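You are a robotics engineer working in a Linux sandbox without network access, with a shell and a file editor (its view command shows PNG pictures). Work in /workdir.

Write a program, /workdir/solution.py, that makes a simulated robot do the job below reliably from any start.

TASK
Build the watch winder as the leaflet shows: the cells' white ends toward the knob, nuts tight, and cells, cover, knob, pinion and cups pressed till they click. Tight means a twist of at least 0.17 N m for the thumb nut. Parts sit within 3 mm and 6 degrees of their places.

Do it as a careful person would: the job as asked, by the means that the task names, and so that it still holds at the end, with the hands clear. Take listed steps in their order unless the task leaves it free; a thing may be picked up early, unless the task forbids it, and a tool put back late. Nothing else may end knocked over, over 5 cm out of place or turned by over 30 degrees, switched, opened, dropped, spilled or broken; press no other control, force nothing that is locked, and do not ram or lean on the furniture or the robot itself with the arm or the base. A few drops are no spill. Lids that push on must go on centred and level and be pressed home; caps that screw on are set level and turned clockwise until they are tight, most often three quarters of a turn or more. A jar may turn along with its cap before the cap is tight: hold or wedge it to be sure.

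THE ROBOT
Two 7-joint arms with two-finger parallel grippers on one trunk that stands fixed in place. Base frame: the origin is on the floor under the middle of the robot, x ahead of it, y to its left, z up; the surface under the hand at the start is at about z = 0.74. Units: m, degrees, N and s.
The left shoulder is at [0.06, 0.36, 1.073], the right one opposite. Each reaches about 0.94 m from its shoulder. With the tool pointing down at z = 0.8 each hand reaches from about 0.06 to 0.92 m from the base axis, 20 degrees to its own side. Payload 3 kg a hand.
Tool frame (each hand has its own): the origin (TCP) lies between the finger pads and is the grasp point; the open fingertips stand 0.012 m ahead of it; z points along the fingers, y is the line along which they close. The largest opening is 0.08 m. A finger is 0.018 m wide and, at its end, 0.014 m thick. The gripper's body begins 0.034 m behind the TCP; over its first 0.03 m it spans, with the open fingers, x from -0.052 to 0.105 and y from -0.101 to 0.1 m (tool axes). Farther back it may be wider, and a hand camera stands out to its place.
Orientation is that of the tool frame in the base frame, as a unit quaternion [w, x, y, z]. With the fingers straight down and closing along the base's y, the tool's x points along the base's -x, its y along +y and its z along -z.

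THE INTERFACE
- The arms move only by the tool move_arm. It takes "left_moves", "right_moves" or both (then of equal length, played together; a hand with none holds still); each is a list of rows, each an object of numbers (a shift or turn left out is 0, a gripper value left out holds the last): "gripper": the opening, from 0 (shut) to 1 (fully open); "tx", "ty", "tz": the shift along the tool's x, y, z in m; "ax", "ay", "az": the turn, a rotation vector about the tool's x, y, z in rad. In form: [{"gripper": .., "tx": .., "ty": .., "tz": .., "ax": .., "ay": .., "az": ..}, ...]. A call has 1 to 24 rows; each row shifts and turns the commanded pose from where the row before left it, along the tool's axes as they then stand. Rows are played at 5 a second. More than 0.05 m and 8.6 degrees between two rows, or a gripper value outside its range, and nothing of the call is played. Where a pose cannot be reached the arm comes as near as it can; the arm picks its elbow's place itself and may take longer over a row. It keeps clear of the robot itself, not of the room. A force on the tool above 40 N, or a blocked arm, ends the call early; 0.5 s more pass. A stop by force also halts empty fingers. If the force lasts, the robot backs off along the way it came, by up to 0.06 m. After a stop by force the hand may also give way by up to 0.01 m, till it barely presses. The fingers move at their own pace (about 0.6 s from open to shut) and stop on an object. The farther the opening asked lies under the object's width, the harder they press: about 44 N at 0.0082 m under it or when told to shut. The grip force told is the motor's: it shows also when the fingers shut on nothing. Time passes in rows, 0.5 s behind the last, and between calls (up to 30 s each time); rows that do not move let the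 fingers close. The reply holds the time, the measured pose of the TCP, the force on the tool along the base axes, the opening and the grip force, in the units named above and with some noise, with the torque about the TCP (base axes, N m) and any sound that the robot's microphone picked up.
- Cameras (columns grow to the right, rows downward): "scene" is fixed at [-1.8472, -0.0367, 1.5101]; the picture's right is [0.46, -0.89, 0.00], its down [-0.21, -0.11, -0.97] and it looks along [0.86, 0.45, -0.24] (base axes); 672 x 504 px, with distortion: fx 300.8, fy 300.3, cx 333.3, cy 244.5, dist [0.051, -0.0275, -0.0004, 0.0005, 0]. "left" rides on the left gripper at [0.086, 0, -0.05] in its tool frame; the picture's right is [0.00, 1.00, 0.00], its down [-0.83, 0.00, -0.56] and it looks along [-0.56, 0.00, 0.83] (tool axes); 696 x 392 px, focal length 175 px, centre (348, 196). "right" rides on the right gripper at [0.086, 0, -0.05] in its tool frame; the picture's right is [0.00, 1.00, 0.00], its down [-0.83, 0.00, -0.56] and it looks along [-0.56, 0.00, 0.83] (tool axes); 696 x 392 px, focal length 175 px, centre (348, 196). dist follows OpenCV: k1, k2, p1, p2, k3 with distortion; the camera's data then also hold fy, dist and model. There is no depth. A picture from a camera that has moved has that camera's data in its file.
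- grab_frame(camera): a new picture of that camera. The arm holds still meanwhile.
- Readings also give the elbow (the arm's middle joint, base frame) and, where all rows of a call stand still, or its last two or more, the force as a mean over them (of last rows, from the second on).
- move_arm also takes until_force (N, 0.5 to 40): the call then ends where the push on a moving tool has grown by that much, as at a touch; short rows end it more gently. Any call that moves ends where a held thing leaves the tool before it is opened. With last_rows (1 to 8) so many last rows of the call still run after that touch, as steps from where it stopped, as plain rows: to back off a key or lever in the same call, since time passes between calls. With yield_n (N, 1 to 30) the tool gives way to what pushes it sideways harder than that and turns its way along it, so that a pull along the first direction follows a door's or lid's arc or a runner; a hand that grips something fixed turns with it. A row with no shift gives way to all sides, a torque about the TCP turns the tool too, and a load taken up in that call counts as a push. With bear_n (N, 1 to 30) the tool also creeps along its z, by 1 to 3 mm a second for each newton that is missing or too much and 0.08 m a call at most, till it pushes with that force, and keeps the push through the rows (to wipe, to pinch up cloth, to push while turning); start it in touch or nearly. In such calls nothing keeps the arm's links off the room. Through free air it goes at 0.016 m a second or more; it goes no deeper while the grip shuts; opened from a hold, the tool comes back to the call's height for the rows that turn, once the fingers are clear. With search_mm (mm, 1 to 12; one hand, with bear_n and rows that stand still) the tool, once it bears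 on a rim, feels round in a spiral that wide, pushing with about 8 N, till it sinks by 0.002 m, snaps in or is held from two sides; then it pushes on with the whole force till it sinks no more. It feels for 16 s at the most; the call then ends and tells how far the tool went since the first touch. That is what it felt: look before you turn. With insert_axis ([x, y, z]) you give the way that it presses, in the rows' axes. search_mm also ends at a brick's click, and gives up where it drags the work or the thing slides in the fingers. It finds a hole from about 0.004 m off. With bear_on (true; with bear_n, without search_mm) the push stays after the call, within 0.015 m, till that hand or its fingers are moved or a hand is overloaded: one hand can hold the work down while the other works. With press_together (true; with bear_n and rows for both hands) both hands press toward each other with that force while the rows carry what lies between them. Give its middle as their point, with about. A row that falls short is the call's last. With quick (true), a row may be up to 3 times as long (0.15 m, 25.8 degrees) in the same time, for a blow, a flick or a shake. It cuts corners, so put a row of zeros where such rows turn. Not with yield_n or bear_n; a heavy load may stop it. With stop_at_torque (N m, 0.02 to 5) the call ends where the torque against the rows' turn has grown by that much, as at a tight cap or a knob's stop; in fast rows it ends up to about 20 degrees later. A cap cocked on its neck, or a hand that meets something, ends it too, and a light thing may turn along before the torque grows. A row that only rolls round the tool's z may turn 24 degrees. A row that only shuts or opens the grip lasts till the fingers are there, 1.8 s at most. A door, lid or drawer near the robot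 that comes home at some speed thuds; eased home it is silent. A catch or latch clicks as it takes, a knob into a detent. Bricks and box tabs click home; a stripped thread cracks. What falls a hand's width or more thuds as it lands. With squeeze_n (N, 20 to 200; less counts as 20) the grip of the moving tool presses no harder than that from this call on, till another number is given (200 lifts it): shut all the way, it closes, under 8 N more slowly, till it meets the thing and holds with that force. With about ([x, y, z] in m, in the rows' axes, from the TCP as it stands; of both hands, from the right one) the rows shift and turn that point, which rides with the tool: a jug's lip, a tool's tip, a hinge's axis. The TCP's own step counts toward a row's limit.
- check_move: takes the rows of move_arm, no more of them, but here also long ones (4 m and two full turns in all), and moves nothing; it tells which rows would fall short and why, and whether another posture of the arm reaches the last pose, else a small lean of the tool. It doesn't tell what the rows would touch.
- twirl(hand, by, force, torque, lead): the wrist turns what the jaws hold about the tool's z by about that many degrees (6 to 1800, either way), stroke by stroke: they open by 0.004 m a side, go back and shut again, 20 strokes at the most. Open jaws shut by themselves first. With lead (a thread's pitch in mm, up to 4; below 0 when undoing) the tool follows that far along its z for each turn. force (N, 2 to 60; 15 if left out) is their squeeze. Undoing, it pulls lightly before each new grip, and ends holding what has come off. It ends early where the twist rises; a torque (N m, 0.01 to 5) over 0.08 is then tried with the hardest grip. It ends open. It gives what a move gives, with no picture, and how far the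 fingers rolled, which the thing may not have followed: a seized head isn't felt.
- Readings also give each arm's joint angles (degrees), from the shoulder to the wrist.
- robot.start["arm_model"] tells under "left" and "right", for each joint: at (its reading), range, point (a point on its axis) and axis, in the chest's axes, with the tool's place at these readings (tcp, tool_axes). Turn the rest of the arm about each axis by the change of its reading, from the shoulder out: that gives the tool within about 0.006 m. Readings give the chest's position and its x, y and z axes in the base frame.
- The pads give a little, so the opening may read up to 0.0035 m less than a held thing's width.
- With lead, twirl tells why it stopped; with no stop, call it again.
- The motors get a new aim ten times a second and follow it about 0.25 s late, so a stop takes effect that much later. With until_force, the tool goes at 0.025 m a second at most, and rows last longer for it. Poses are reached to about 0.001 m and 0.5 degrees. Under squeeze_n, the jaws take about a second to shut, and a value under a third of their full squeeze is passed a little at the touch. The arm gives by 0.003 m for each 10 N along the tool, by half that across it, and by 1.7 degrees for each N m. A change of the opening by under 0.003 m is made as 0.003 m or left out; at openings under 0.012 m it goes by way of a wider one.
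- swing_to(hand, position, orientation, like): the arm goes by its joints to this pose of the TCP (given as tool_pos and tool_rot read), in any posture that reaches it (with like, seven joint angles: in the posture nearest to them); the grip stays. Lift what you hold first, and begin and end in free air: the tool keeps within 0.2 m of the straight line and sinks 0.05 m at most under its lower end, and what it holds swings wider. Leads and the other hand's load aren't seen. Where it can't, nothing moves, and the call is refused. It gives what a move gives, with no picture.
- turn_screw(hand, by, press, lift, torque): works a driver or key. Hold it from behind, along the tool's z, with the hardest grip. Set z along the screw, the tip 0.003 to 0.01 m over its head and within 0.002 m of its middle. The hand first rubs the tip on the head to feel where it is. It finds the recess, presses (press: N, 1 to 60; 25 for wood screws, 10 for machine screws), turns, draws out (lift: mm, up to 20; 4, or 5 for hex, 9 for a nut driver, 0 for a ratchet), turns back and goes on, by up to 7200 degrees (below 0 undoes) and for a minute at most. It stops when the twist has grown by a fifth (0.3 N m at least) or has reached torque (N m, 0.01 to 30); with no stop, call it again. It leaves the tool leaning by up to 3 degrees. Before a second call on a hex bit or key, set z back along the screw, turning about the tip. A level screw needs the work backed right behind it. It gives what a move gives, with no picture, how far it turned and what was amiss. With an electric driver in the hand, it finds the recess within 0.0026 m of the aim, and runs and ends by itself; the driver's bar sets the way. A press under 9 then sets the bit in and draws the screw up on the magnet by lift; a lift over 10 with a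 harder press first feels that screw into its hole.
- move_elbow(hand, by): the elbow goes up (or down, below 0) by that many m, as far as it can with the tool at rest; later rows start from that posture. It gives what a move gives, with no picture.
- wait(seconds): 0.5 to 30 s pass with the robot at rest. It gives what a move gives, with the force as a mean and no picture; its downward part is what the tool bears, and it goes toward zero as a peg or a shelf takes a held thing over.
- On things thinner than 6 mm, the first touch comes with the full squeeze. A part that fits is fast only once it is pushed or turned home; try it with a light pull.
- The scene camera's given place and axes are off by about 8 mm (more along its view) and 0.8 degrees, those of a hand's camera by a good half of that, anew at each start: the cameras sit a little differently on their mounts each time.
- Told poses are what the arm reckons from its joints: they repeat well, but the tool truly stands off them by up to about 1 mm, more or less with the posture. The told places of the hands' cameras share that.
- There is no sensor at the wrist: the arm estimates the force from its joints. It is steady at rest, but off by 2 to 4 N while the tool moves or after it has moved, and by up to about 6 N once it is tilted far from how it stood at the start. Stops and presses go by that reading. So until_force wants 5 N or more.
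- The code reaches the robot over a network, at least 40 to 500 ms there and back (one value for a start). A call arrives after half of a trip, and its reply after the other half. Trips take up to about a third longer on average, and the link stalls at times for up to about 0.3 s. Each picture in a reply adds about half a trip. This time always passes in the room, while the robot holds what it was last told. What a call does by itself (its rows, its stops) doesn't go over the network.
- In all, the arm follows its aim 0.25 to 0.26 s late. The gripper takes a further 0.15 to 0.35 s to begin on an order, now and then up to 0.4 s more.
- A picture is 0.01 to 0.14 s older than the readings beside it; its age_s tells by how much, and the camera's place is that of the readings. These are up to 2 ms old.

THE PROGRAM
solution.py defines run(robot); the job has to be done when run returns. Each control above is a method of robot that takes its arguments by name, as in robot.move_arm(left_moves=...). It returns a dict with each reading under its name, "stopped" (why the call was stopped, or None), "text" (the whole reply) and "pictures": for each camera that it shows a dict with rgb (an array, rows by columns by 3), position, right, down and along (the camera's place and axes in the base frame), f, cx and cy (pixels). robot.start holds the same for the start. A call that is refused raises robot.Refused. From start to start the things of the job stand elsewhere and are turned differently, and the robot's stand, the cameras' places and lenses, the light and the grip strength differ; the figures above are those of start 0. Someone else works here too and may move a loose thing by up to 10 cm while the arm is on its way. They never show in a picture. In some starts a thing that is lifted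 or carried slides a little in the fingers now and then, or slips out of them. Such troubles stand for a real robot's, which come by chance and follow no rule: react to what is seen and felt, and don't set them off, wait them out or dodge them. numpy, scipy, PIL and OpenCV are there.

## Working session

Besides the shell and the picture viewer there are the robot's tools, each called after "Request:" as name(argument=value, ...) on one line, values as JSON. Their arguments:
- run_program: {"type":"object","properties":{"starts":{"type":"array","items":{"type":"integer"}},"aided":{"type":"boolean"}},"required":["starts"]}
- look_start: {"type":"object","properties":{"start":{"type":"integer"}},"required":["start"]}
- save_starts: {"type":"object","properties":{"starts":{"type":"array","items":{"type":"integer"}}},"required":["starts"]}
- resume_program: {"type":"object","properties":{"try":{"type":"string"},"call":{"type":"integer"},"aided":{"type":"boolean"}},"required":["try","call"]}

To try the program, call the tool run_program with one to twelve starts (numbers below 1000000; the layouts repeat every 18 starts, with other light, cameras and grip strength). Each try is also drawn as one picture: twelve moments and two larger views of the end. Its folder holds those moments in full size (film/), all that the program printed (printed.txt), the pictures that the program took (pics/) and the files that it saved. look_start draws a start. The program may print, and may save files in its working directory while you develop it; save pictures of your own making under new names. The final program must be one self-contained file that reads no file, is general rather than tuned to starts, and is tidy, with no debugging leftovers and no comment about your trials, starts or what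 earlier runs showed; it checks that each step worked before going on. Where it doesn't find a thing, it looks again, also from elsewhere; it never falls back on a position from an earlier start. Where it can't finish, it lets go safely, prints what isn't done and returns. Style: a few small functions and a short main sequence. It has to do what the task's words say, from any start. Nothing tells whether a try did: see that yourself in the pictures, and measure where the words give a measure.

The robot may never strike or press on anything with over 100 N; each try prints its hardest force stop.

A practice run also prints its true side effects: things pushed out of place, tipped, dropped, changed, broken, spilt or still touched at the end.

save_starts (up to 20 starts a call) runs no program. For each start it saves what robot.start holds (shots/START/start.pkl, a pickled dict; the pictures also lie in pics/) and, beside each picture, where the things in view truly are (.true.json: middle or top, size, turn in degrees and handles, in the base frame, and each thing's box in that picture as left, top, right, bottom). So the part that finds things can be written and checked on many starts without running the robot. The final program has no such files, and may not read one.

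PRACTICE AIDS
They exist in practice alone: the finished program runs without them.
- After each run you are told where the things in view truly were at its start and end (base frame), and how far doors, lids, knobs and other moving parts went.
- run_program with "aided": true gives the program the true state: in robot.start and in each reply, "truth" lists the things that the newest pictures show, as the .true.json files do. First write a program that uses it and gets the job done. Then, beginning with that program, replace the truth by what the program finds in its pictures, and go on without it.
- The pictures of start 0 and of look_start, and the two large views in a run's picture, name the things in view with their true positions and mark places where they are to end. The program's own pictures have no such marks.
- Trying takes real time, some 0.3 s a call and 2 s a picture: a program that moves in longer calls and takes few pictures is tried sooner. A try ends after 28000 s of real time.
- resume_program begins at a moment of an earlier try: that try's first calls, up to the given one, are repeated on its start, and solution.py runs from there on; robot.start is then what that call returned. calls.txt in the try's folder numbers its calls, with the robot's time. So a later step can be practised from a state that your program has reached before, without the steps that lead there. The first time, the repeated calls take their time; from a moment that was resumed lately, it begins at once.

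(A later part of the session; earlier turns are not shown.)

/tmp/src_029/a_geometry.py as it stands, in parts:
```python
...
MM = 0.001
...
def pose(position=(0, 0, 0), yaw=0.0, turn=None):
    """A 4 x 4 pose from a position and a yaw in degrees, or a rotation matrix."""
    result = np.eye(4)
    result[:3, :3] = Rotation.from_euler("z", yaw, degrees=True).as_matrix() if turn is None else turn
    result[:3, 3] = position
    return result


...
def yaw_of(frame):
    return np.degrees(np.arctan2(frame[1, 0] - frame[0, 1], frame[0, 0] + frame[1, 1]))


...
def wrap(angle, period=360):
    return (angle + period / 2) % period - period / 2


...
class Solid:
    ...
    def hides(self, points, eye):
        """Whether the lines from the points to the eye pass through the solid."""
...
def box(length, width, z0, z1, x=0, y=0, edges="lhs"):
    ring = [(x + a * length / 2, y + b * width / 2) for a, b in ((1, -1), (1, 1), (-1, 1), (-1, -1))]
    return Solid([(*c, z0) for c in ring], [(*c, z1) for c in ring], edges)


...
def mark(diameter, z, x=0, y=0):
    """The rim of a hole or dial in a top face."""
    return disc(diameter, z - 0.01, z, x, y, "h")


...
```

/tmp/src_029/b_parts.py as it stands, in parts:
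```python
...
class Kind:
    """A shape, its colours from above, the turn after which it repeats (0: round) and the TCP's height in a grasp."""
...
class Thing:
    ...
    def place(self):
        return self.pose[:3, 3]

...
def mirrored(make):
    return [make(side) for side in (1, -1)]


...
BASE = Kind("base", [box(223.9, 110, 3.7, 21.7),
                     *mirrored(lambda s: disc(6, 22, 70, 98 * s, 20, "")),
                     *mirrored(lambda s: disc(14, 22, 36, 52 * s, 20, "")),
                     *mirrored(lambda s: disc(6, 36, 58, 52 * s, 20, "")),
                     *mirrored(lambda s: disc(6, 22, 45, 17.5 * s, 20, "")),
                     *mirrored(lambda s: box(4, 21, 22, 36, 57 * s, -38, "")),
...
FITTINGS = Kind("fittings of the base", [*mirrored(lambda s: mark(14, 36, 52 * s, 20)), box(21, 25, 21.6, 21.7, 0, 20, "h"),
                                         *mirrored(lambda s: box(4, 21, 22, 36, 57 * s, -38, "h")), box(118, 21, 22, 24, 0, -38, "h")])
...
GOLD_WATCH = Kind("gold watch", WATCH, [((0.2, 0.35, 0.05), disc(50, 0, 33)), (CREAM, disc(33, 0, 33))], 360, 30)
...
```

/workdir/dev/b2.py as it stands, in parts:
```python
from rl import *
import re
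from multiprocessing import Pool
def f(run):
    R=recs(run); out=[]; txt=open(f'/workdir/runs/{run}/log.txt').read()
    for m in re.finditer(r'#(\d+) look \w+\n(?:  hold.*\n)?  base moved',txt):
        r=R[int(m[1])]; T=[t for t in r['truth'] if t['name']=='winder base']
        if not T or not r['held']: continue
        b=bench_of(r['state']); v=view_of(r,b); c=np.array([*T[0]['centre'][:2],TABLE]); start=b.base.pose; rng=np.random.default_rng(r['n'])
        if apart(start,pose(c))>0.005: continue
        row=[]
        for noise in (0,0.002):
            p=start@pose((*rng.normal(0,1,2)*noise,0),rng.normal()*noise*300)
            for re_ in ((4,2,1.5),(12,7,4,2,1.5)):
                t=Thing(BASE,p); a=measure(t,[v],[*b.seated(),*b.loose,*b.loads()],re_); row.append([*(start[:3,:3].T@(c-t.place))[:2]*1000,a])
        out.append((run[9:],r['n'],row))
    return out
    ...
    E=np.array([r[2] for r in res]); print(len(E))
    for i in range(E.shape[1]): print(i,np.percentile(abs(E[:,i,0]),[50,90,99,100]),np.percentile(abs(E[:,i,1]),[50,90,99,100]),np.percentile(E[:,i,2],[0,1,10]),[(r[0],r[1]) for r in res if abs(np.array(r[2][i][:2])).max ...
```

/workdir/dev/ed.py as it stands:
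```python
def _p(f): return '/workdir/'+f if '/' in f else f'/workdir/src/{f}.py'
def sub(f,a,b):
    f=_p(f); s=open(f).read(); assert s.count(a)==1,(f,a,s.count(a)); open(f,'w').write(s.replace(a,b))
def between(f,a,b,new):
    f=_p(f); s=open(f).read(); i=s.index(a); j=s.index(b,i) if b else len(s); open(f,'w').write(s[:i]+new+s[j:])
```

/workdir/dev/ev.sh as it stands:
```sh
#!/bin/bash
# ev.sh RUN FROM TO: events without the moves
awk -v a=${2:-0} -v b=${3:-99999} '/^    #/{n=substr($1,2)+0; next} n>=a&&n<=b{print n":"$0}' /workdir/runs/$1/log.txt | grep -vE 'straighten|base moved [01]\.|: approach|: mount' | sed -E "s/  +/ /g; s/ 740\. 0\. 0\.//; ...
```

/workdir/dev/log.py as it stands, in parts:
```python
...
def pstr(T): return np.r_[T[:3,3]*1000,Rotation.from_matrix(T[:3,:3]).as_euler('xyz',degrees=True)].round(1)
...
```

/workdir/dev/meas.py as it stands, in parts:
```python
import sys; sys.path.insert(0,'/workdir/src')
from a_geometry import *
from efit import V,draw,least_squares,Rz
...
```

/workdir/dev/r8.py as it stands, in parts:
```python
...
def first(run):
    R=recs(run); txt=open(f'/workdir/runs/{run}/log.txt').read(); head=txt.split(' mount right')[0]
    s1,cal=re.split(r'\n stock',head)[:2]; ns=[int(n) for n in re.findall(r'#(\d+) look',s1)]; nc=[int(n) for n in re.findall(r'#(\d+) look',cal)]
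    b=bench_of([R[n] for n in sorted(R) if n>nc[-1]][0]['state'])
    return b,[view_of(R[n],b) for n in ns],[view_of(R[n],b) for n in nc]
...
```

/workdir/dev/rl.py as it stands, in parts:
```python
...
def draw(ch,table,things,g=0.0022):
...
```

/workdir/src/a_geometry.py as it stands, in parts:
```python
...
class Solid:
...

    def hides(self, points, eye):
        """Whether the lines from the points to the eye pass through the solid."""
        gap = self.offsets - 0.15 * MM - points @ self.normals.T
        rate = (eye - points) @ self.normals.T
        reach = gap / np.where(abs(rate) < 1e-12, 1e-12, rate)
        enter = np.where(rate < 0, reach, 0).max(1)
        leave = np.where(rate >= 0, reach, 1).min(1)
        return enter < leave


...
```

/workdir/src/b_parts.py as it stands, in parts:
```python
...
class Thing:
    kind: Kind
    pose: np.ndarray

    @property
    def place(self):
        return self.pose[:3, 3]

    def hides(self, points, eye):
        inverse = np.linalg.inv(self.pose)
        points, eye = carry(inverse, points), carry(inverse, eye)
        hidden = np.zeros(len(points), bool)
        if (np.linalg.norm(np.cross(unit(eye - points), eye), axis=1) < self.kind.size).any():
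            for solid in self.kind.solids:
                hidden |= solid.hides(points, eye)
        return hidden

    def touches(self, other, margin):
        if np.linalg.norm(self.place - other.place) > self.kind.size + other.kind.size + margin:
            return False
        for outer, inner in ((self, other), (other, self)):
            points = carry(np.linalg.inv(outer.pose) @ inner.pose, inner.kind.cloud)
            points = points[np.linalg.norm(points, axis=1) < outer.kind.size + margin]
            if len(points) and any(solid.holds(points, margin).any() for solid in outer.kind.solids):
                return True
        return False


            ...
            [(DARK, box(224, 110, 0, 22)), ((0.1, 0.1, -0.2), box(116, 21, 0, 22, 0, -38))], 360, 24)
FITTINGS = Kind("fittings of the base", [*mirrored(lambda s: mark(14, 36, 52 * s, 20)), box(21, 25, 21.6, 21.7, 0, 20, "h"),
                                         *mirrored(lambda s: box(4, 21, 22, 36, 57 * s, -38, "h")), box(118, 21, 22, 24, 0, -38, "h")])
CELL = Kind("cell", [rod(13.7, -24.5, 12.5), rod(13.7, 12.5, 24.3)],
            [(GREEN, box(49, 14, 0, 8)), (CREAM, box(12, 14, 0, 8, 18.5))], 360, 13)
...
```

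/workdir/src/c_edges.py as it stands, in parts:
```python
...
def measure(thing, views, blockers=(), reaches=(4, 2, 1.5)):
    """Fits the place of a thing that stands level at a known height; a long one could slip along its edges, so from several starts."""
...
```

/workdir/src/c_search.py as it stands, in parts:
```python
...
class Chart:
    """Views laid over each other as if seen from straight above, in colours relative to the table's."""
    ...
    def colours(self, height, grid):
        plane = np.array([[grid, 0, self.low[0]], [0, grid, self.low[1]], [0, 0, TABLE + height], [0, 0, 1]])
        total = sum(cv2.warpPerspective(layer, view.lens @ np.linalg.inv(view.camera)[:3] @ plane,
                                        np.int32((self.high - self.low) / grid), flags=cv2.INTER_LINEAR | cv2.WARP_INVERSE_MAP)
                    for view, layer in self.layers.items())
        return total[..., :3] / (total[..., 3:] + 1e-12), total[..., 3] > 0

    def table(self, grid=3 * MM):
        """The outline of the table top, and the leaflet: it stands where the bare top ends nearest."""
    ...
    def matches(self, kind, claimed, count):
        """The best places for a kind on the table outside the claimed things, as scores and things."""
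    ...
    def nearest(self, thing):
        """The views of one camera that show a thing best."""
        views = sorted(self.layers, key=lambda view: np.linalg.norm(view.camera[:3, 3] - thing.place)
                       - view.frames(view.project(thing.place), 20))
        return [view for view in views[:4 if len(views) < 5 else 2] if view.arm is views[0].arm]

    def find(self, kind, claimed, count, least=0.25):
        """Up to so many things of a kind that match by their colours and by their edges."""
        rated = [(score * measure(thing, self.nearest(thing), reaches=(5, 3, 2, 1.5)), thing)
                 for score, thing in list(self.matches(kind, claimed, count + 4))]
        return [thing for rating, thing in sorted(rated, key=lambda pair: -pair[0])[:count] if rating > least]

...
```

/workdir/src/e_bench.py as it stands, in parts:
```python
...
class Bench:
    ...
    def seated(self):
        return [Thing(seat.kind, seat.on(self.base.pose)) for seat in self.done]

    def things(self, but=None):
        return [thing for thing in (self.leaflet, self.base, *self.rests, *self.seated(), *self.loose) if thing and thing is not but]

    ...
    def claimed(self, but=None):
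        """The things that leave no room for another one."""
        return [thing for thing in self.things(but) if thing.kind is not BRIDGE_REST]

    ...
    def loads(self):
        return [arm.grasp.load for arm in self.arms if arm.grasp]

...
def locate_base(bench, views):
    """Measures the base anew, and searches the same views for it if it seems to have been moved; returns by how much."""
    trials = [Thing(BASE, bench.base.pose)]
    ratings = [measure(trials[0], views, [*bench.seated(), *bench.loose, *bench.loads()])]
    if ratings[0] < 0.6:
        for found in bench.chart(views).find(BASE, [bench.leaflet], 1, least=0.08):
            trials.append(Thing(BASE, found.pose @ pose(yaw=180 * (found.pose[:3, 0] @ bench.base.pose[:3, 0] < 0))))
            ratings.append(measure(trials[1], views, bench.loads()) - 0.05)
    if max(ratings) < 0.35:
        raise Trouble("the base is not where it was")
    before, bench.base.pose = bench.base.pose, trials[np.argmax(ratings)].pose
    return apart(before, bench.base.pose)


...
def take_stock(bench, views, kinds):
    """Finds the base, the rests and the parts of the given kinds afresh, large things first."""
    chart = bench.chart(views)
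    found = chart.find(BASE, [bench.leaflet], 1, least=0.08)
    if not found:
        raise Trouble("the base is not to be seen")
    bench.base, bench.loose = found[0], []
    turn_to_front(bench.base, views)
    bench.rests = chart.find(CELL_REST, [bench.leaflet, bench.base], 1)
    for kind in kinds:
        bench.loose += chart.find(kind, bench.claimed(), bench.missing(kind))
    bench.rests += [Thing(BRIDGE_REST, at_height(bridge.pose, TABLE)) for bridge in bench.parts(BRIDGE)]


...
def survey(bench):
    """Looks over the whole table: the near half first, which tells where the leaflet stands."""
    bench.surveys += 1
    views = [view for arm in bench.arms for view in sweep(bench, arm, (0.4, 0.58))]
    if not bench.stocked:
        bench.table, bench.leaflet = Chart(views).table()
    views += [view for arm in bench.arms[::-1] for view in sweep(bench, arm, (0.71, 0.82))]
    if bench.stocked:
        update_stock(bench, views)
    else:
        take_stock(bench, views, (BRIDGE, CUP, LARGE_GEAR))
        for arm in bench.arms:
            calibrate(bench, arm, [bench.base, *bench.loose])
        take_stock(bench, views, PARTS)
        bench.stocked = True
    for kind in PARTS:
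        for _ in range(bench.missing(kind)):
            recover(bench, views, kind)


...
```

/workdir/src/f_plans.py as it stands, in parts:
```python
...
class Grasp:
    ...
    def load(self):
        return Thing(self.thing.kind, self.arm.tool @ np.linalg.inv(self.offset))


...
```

View /workdir/pics/a.png

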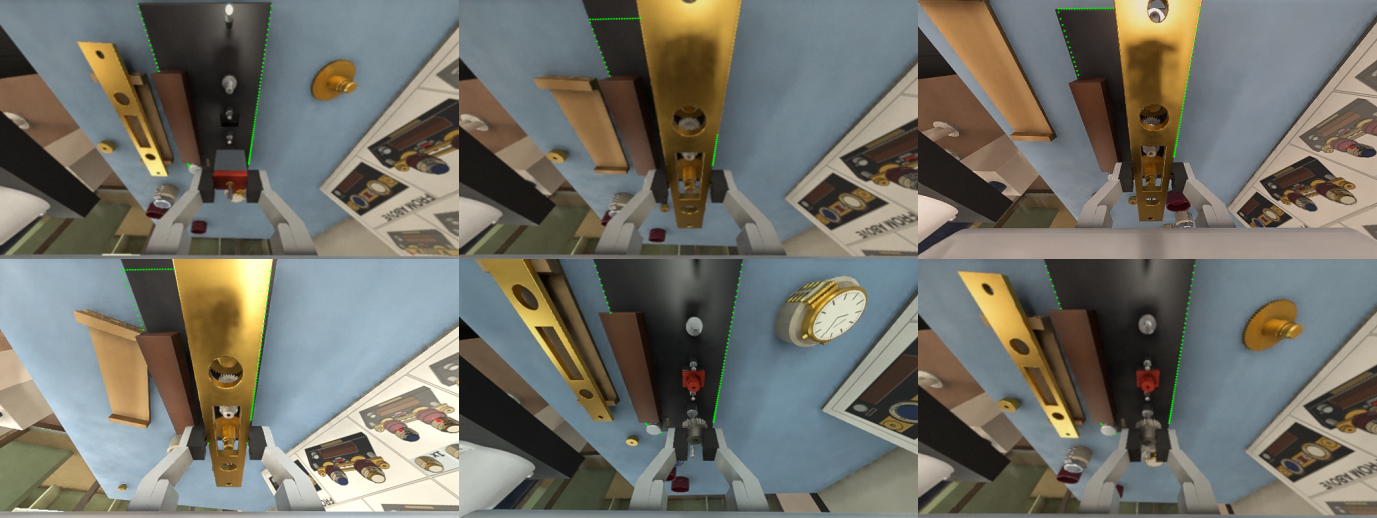

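```bash
cd /workdir/runs; for d in 030_*; do awk -v s=${d#030_start} '/^FIT/{k=$3} /^  wiggle/{print k, s":"$3"/"$5$6$7}' $d/log.txt; done | sort | awk '{a[$1]=a[$1]" "$2$3}END{for(k in a)print k":"a[k]}'; cd ..; dev/ev.sh 030_start7 600 660 150; dev/ev.sh 030_start2 425 456 150
```

```text
spacer: 10:0.0/[-0.2-0.4]click 14:-0.1/[0.1-0.5] 14:0.1/[-0.50.1]click 15:-0.5/[0.90.4]click 5:-0.2/[-0.3-0.6]click 8:-0.5/[-0.1-1.]
pinion: 10:1.8/[-1.1-1.4]click 1:1.7/[-2.30.9]click 2:1.1/[-0.10.9]click 7:1.3/[-1.20.1]click
small: 0:-0.2/[0.3-0.7] 14:-0.0/[0.2-0.2] 1:-0.1/[0.10.8]click 5:-0.0/[0.3-1.3] 5:-0.3/[-0.20.4]click
cell: 0:0.2/[-0.60.9]click 12:0.1/[0.41.2]click 2:0.5/[-0.81.5]click
motor: 11:-0.5/[-0.11.9]click 12:-0.1/[0.6-0.3] 14:0.1/[0.11.1]click 1:-1.6/[-0.31.6]click 5:-0.1/[0.11.7]click 7:-0.0/[-0.71.]
large: 0:0.2/[0.6-0.7] 10:0.1/[-1.3-0.1]click 14:0.1/[-0.6-0.1]click 14:0.1/[-1.1-0.4]click 15:-0.6/[1.5-0.1] 5:-0.1/[-0.30.] 8:-0.3/[-0.50.]
thumb: 17:6.1/[0.4-0.6] 2:5.7/[0.1-0.7] 2:6.1/[-1.0.8]click
knob: 11:1.3/[-0.50.7]click 12:1.2/[-0.20.2]click 14:1.0/[-0.3-0.1]click 17:1.1/[-0.40.2]click 2:1.5/[-0.60.2]click 7:1.0/[0.2-0.2] 8:1.0/[-0.60.4]click
cup: 14:1.1/[-0.-0.1]click 15:1.3/[-0.20.3]click 2:1.0/[-1.3-1.2]click 2:1.8/[-1.-1.2]click
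bridge: 15:-0.8/[-1.-0.]click 2:0.2/[-1.60.2]click 2:10.0/[-0.51.1]click 2:9.9/[-0.21.1]click 7:17.7/[-4.61.1]click 7:17.8/[-2.61.3]click 7:17.9/[-5.61.8]click
cover: 0:6.6/[-1.81.1]click 17:0.1/[-6.-4.8]click 1:0.9/[-0.9-0.7]click 2:0.9/[-0.30.6]click 7:1.0/[-1.8-0.3]click 8:0.6/[-1.-0.4]click
611: base moved 13.6 [723.1 -25.1 -68.5] agree 0.80 true [0.3 0.8 0. ] h 70 dyaw 0 tilt 0
611: stock [723.1 -25.1 -68.5] 7 of 7 cup[678. -416.] gold watch[711. -188.] silver watch[694. -323.] thumb nut[837. -339.] thumb nut[565. -512.] cup[
611:FIT 12 bridge call 611 clock 1098 real 2174
616: there True bridge [689.8 200.3 740.2 0.4 -0. 149.5] agree 0.96 true [0.1 -0.7 -0.2] h 6 dyaw 0 tilt 0
629: hold agree 0.83 [-0.3 -0.1 -0.4] [-0.6 -0.1 0. ] true [0.1 0.3 -0.9] h 7 dyaw 0 tilt 1
635: press() h 0.2 off [0.1 0.1]
638: SEATED bridge agree 0.84 [0.6 0.1 0.6 -0.1 0.1 0.1] true [0.3 -0.1 0. ] h 6 dyaw 1 tilt 0
638:FIT 13 thumb nut call 638 clock 1141 real 2243
645: there True thumb nut [565.1 -511.5 0. ] agree 0.90 true [-0.1 0.5 0. ] h 13 dyaw 0 tilt 0
653: hold agree 0.93 [-0.6 -0.2 0.4] [-0.2 -1. -0. ] true [0.7 0.6 0.1] h 13 dyaw 0 tilt 1
659: press() h 6.0 off [-0.3 -0.1]
429: there True bridge [499.5 -74.2 754. 0. 0. 92.2] agree 0.69 true [-0.8 -0.5 0. ] h 6 dyaw -0 tilt 0
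438: hold agree 0.72 [0.2 0.4 -0.6] [-1. -0. -0.1] true [0.5 -0.2 -0.6] h 7 dyaw 0 tilt 0
442: press() h 18.8 off [0.2 0. ]
443: wiggle() h 10.0 off [-0.5 1.1]
449: press() h 12.9 off [-0.2 0.1]
450: wiggle() h 9.9 off [-0.2 1.1]
453: press() h 11.1 off [0. 0.3]
454: wiggle() h 0.2 off [-1.6 0.2]
```

```bash
cd /workdir/dev; python3 - <<'EOF'
from ed import *
sub('a_geometry','''    def hides(self, points, eye):
        """Whether the lines from the points to the eye pass through the solid."""
        gap = self.offsets - 0.15 * MM - points''','''    def hides(self, points, eye, margin):
        """Whether the lines from the points to the eye pass through the solid."""
        gap = self.offsets + margin - points''')
sub('b_parts','''    kind: Kind
    pose: np.ndarray

''','''    kind: Kind
    pose: np.ndarray
    halo: float = -0.15 * MM  # how far beyond its faces it counts as hiding others

''')
sub('b_parts','solid.hides(points, eye)','solid.hides(points, eye, self.halo)')
sub('e_bench','return [arm.grasp.load for arm in self.arms if arm.grasp]','return [Thing(arm.grasp.thing.kind, arm.grasp.load.pose, 2 * MM) for arm in self.arms if arm.grasp]')
sub('dev/b2.py',"((4,2,1.5),(12,7,4,2,1.5))","((4,2,1.5),(8,4,2,1.5))")
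sub('dev/b2.py',"*1000,a])","*1000,a,wrap(yaw_of(t.pose)-yaw_of(start))])")
sub('dev/b2.py',"[0,1,10]),","[0,1,10]),np.percentile(abs(E[:,i,3]),[50,90,99,100]),")
EOF
time python3 b2.py
cat > /tmp/pre.py <<'EOF'
BASE.edges=np.vstack([BASE.edges,*[s.edges for s in (*mirrored(lambda s: mark(14, 36, 52 * s, 20)),*mirrored(lambda s: mark(5, 70, 98 * s, 20)),*mirrored(lambda s: mark(6, 58, 52 * s, 20)))]])
EOF
sed 's/^import re/import re; exec(open("\/tmp\/pre.py").read())/' b2.py > b2b.py; python3 b2b.py
```

```text
411
0 [0.37 0.95 1.59 1.88] [0.3  0.86 1.23 1.36] [0.47 0.55 0.75] [0.06 0.24 0.47 0.65] []
1 [0.38 1.   1.68 6.44] [0.3  0.86 1.23 1.36] [0.46 0.55 0.75] [0.06 0.24 0.49 0.66] [('2', 227)]
2 [ 0.46  1.71  6.86 16.32] [ 0.3   0.87  2.08 10.4 ] [0.   0.36 0.6 ] [0.07 0.26 0.66 1.86] [('0', 483), ('0', 489), ('0', 745), ('1', 299), ('1', 329), ('10', 255), ('11', 210), ('12', 169)]
3 [0.41 1.13 3.97 8.45] [0.3  0.87 1.22 1.34] [0.45 0.54 0.74] [0.06 0.24 0.52 0.87] [('1', 299), ('1', 329), ('12', 250), ('15', 192), ('2', 227), ('2', 281), ('2', 436), ('7', 629)]
411
0 [0.34 0.93 1.32 1.88] [0.3  0.81 1.25 1.34] [0.51 0.57 0.69] [0.07 0.24 0.52 0.66] []
1 [0.34 0.95 1.38 1.86] [0.3  0.81 1.25 1.37] [0.51 0.57 0.69] [0.07 0.24 0.5  0.66] []
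2 [ 0.45  2.09  9.44 16.83] [ 0.31  0.92  2.64 10.4 ] [0.   0.28 0.51] [0.08 0.3  0.87 2.57] [('0', 251), ('0', 483), ('0', 489), ('0', 745), ('1', 299), ('1', 329), ('10', 203), ('10', 255)]
3 [0.36 1.06 2.99 8.45] [0.3  0.85 1.24 1.34] [0.45 0.53 0.67] [0.07 0.25 0.54 0.87] [('12', 103), ('12', 250), ('15', 192), ('2', 257), ('2', 436), ('5', 77), ('7', 629)]
real	0m48.166s
user	1m32.589s
sys	0m0.364s
```

```bash
cd /workdir/dev; cat > /tmp/pre.py <<'EOF'
BASE.edges=np.vstack([BASE.edges,FITTINGS.edges,*[s.edges for s in (*mirrored(lambda s: mark(5, 70, 98 * s, 20)),*mirrored(lambda s: mark(6, 58, 52 * s, 20)))]])
EOF
python3 b2b.py
```

```text
411
0 [0.33 0.93 1.32 1.88] [0.29 0.81 1.25 1.51] [0.48 0.52 0.64] [0.07 0.23 0.52 0.66] []
1 [0.34 0.96 1.34 1.86] [0.3  0.81 1.25 1.57] [0.5  0.53 0.64] [0.07 0.23 0.5  0.66] []
2 [ 0.46  1.77  6.18 10.22] [ 0.31  0.95  3.45 10.12] [0.   0.21 0.46] [0.08 0.32 1.23 2.24] [('0', 251), ('0', 483), ('0', 489), ('0', 745), ('1', 299), ('1', 329), ('10', 203), ('10', 257)]
3 [0.35 1.01 3.   8.45] [0.3  0.84 1.25 1.56] [0.43 0.51 0.63] [0.07 0.25 0.53 0.87] [('1', 329), ('12', 250), ('2', 257), ('2', 436), ('5', 77), ('7', 629)]
```

```bash
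cd /workdir/dev; python3 - <<'EOF'
from ed import *
sub('b_parts','''FITTINGS = Kind("fittings of the base", [*mirrored(lambda s: mark(14, 36, 52 * s, 20)), box(21, 25, 21.6, 21.7, 0, 20, "h"),
                                         *mirrored(lambda s: box(4, 21, 22, 36, 57 * s, -38, "h")), box(118, 21, 22, 24, 0, -38, "h")])
''','''SHOULDERS = mirrored(lambda s: mark(14, 36, 52 * s, 20))
FITTINGS = Kind("fittings of the base", [*SHOULDERS, box(21, 25, 21.6, 21.7, 0, 20, "h"), box(118, 21, 22, 24, 0, -38, "h"),
                                         *mirrored(lambda s: box(4, 21, 22, 36, 57 * s, -38, "h"))])
BASE_IN_DETAIL = Kind("base", [*BASE.solids, *SHOULDERS, *mirrored(lambda s: mark(5, 70, 98 * s, 20)),
                               *mirrored(lambda s: mark(6, 58, 52 * s, 20))])
''')
between('e_bench','    trials = [Thing(BASE, bench.base.pose)]','    if max(ratings) < 0.35','''    trials, blockers = [Thing(BASE_IN_DETAIL, bench.base.pose)], [*bench.seated(), *bench.loose, *bench.loads()]
    ratings = [measure(trials[0], views, blockers, (8, 4, 2, 1.5))]
    if ratings[0] < 0.5:
        for found in bench.chart(views).find(BASE, [bench.leaflet], 1, least=0.08):
            trials.append(Thing(BASE_IN_DETAIL, found.pose @ pose(yaw=180 * (found.pose[:3, 0] @ bench.base.pose[:3, 0] < 0))))
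            ratings.append(measure(trials[1], views, bench.loads()) - 0.05)
''')
sub('e_bench','''    chart = bench.chart(views)
    found = chart.find(BASE''','''    bench.table, bench.leaflet = Chart(views).table()
    chart = bench.chart(views)
    found = chart.find(BASE''')
sub('e_bench','"""Finds the base, the rests and the parts of the given kinds afresh, large things first."""','"""Finds the table, the leaflet, the base, the rests and the parts of the given kinds afresh, large things first."""')
EOF
cat > w2.py <<'EOF'
from r8 import *
b,V,C=first('030_start1'); ch=b.chart(V); print(pstr(b.leaflet.pose),b.table.corners[:4,:2])
for cl in ([b.leaflet,b.base],b.claimed()):
  for sc,t in list(ch.matches(GOLD_WATCH,cl,5)):
    p=t.place.copy(); a=measure(t,ch.nearest(t),reaches=(5,3,2,1.5)); print(round(sc,2),round(a,2),(p*1000).round(),(t.place*1000).round())
  print()
a=ch.colours(0.033,0.003)[0]; i,j=np.int32(((0.807,-0.05)-ch.low)/0.003); print(a[j,i-9:i+10:2].T)
cv2.imwrite('/workdir/pics/a.png',draw(ch,b.table,b.things(),0.0015))
EOF
python3 w2.py
```

```text
[921.86 -73.5  740.     0.     0.    -2.44] [[ 0.43 -0.65]
 [ 1.18 -0.66]
 [ 1.19  0.6 ]
 [ 0.44  0.6 ]]
0.74 0.09 [1101.  447.  740.] [1094.  448.  740.]
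0.72 0.13 [1098.  548.  740.] [1095.  546.  740.]
0.7 0.15 [1096.  320.  740.] [1093.  320.  740.]
0.69 0.1 [1102.  495.  740.] [1095.  494.  740.]
0.69 0.13 [1100.  397.  740.] [1094.  399.  740.]

0.74 0.09 [1101.  447.  740.] [1094.  448.  740.]
0.72 0.13 [1098.  548.  740.] [1095.  546.  740.]
0.7 0.15 [1096.  320.  740.] [1093.  320.  740.]
0.69 0.1 [1102.  495.  740.] [1095.  494.  740.]
0.69 0.13 [1100.  397.  740.] [1094.  399.  740.]

[[ 0.13  0.27  0.22  0.1   0.13  0.13  0.1   0.11  0.32 -0.01]
 [ 0.17  0.55  0.54  0.14  0.15  0.16  0.13  0.13  0.76 -0.  ]
 [ 0.24 -0.25  0.05  0.46  0.36  0.38  0.47  0.45 -0.76  0.06]]
```

View /workdir/pics/a.png

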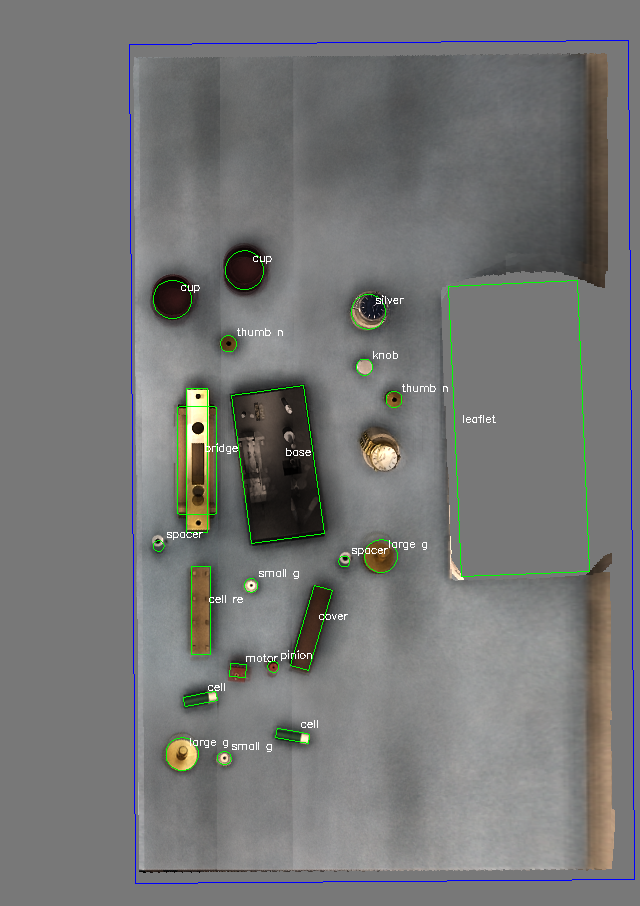

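```bash
cd /workdir; ls; wc -l src/*; cat dev/build.sh
```

```text
dev
pics
runs
shots
solution.py
src
start0
tools_truth.py
truth_all.txt
  131 src/a_geometry.py
  168 src/b_parts.py
  124 src/c_edges.py
  136 src/c_search.py
  138 src/d_arm.py
  223 src/e_bench.py
  152 src/f_plans.py
  303 src/g_steps.py
 1375 total
#!/bin/sh
# build.sh [extra files]: solution.py = src + extras
cd /workdir && cat src/*.py "$@" > solution.py && python3 -c "import ast;ast.parse(open('/workdir/solution.py').read())" && wc -l solution.py
```

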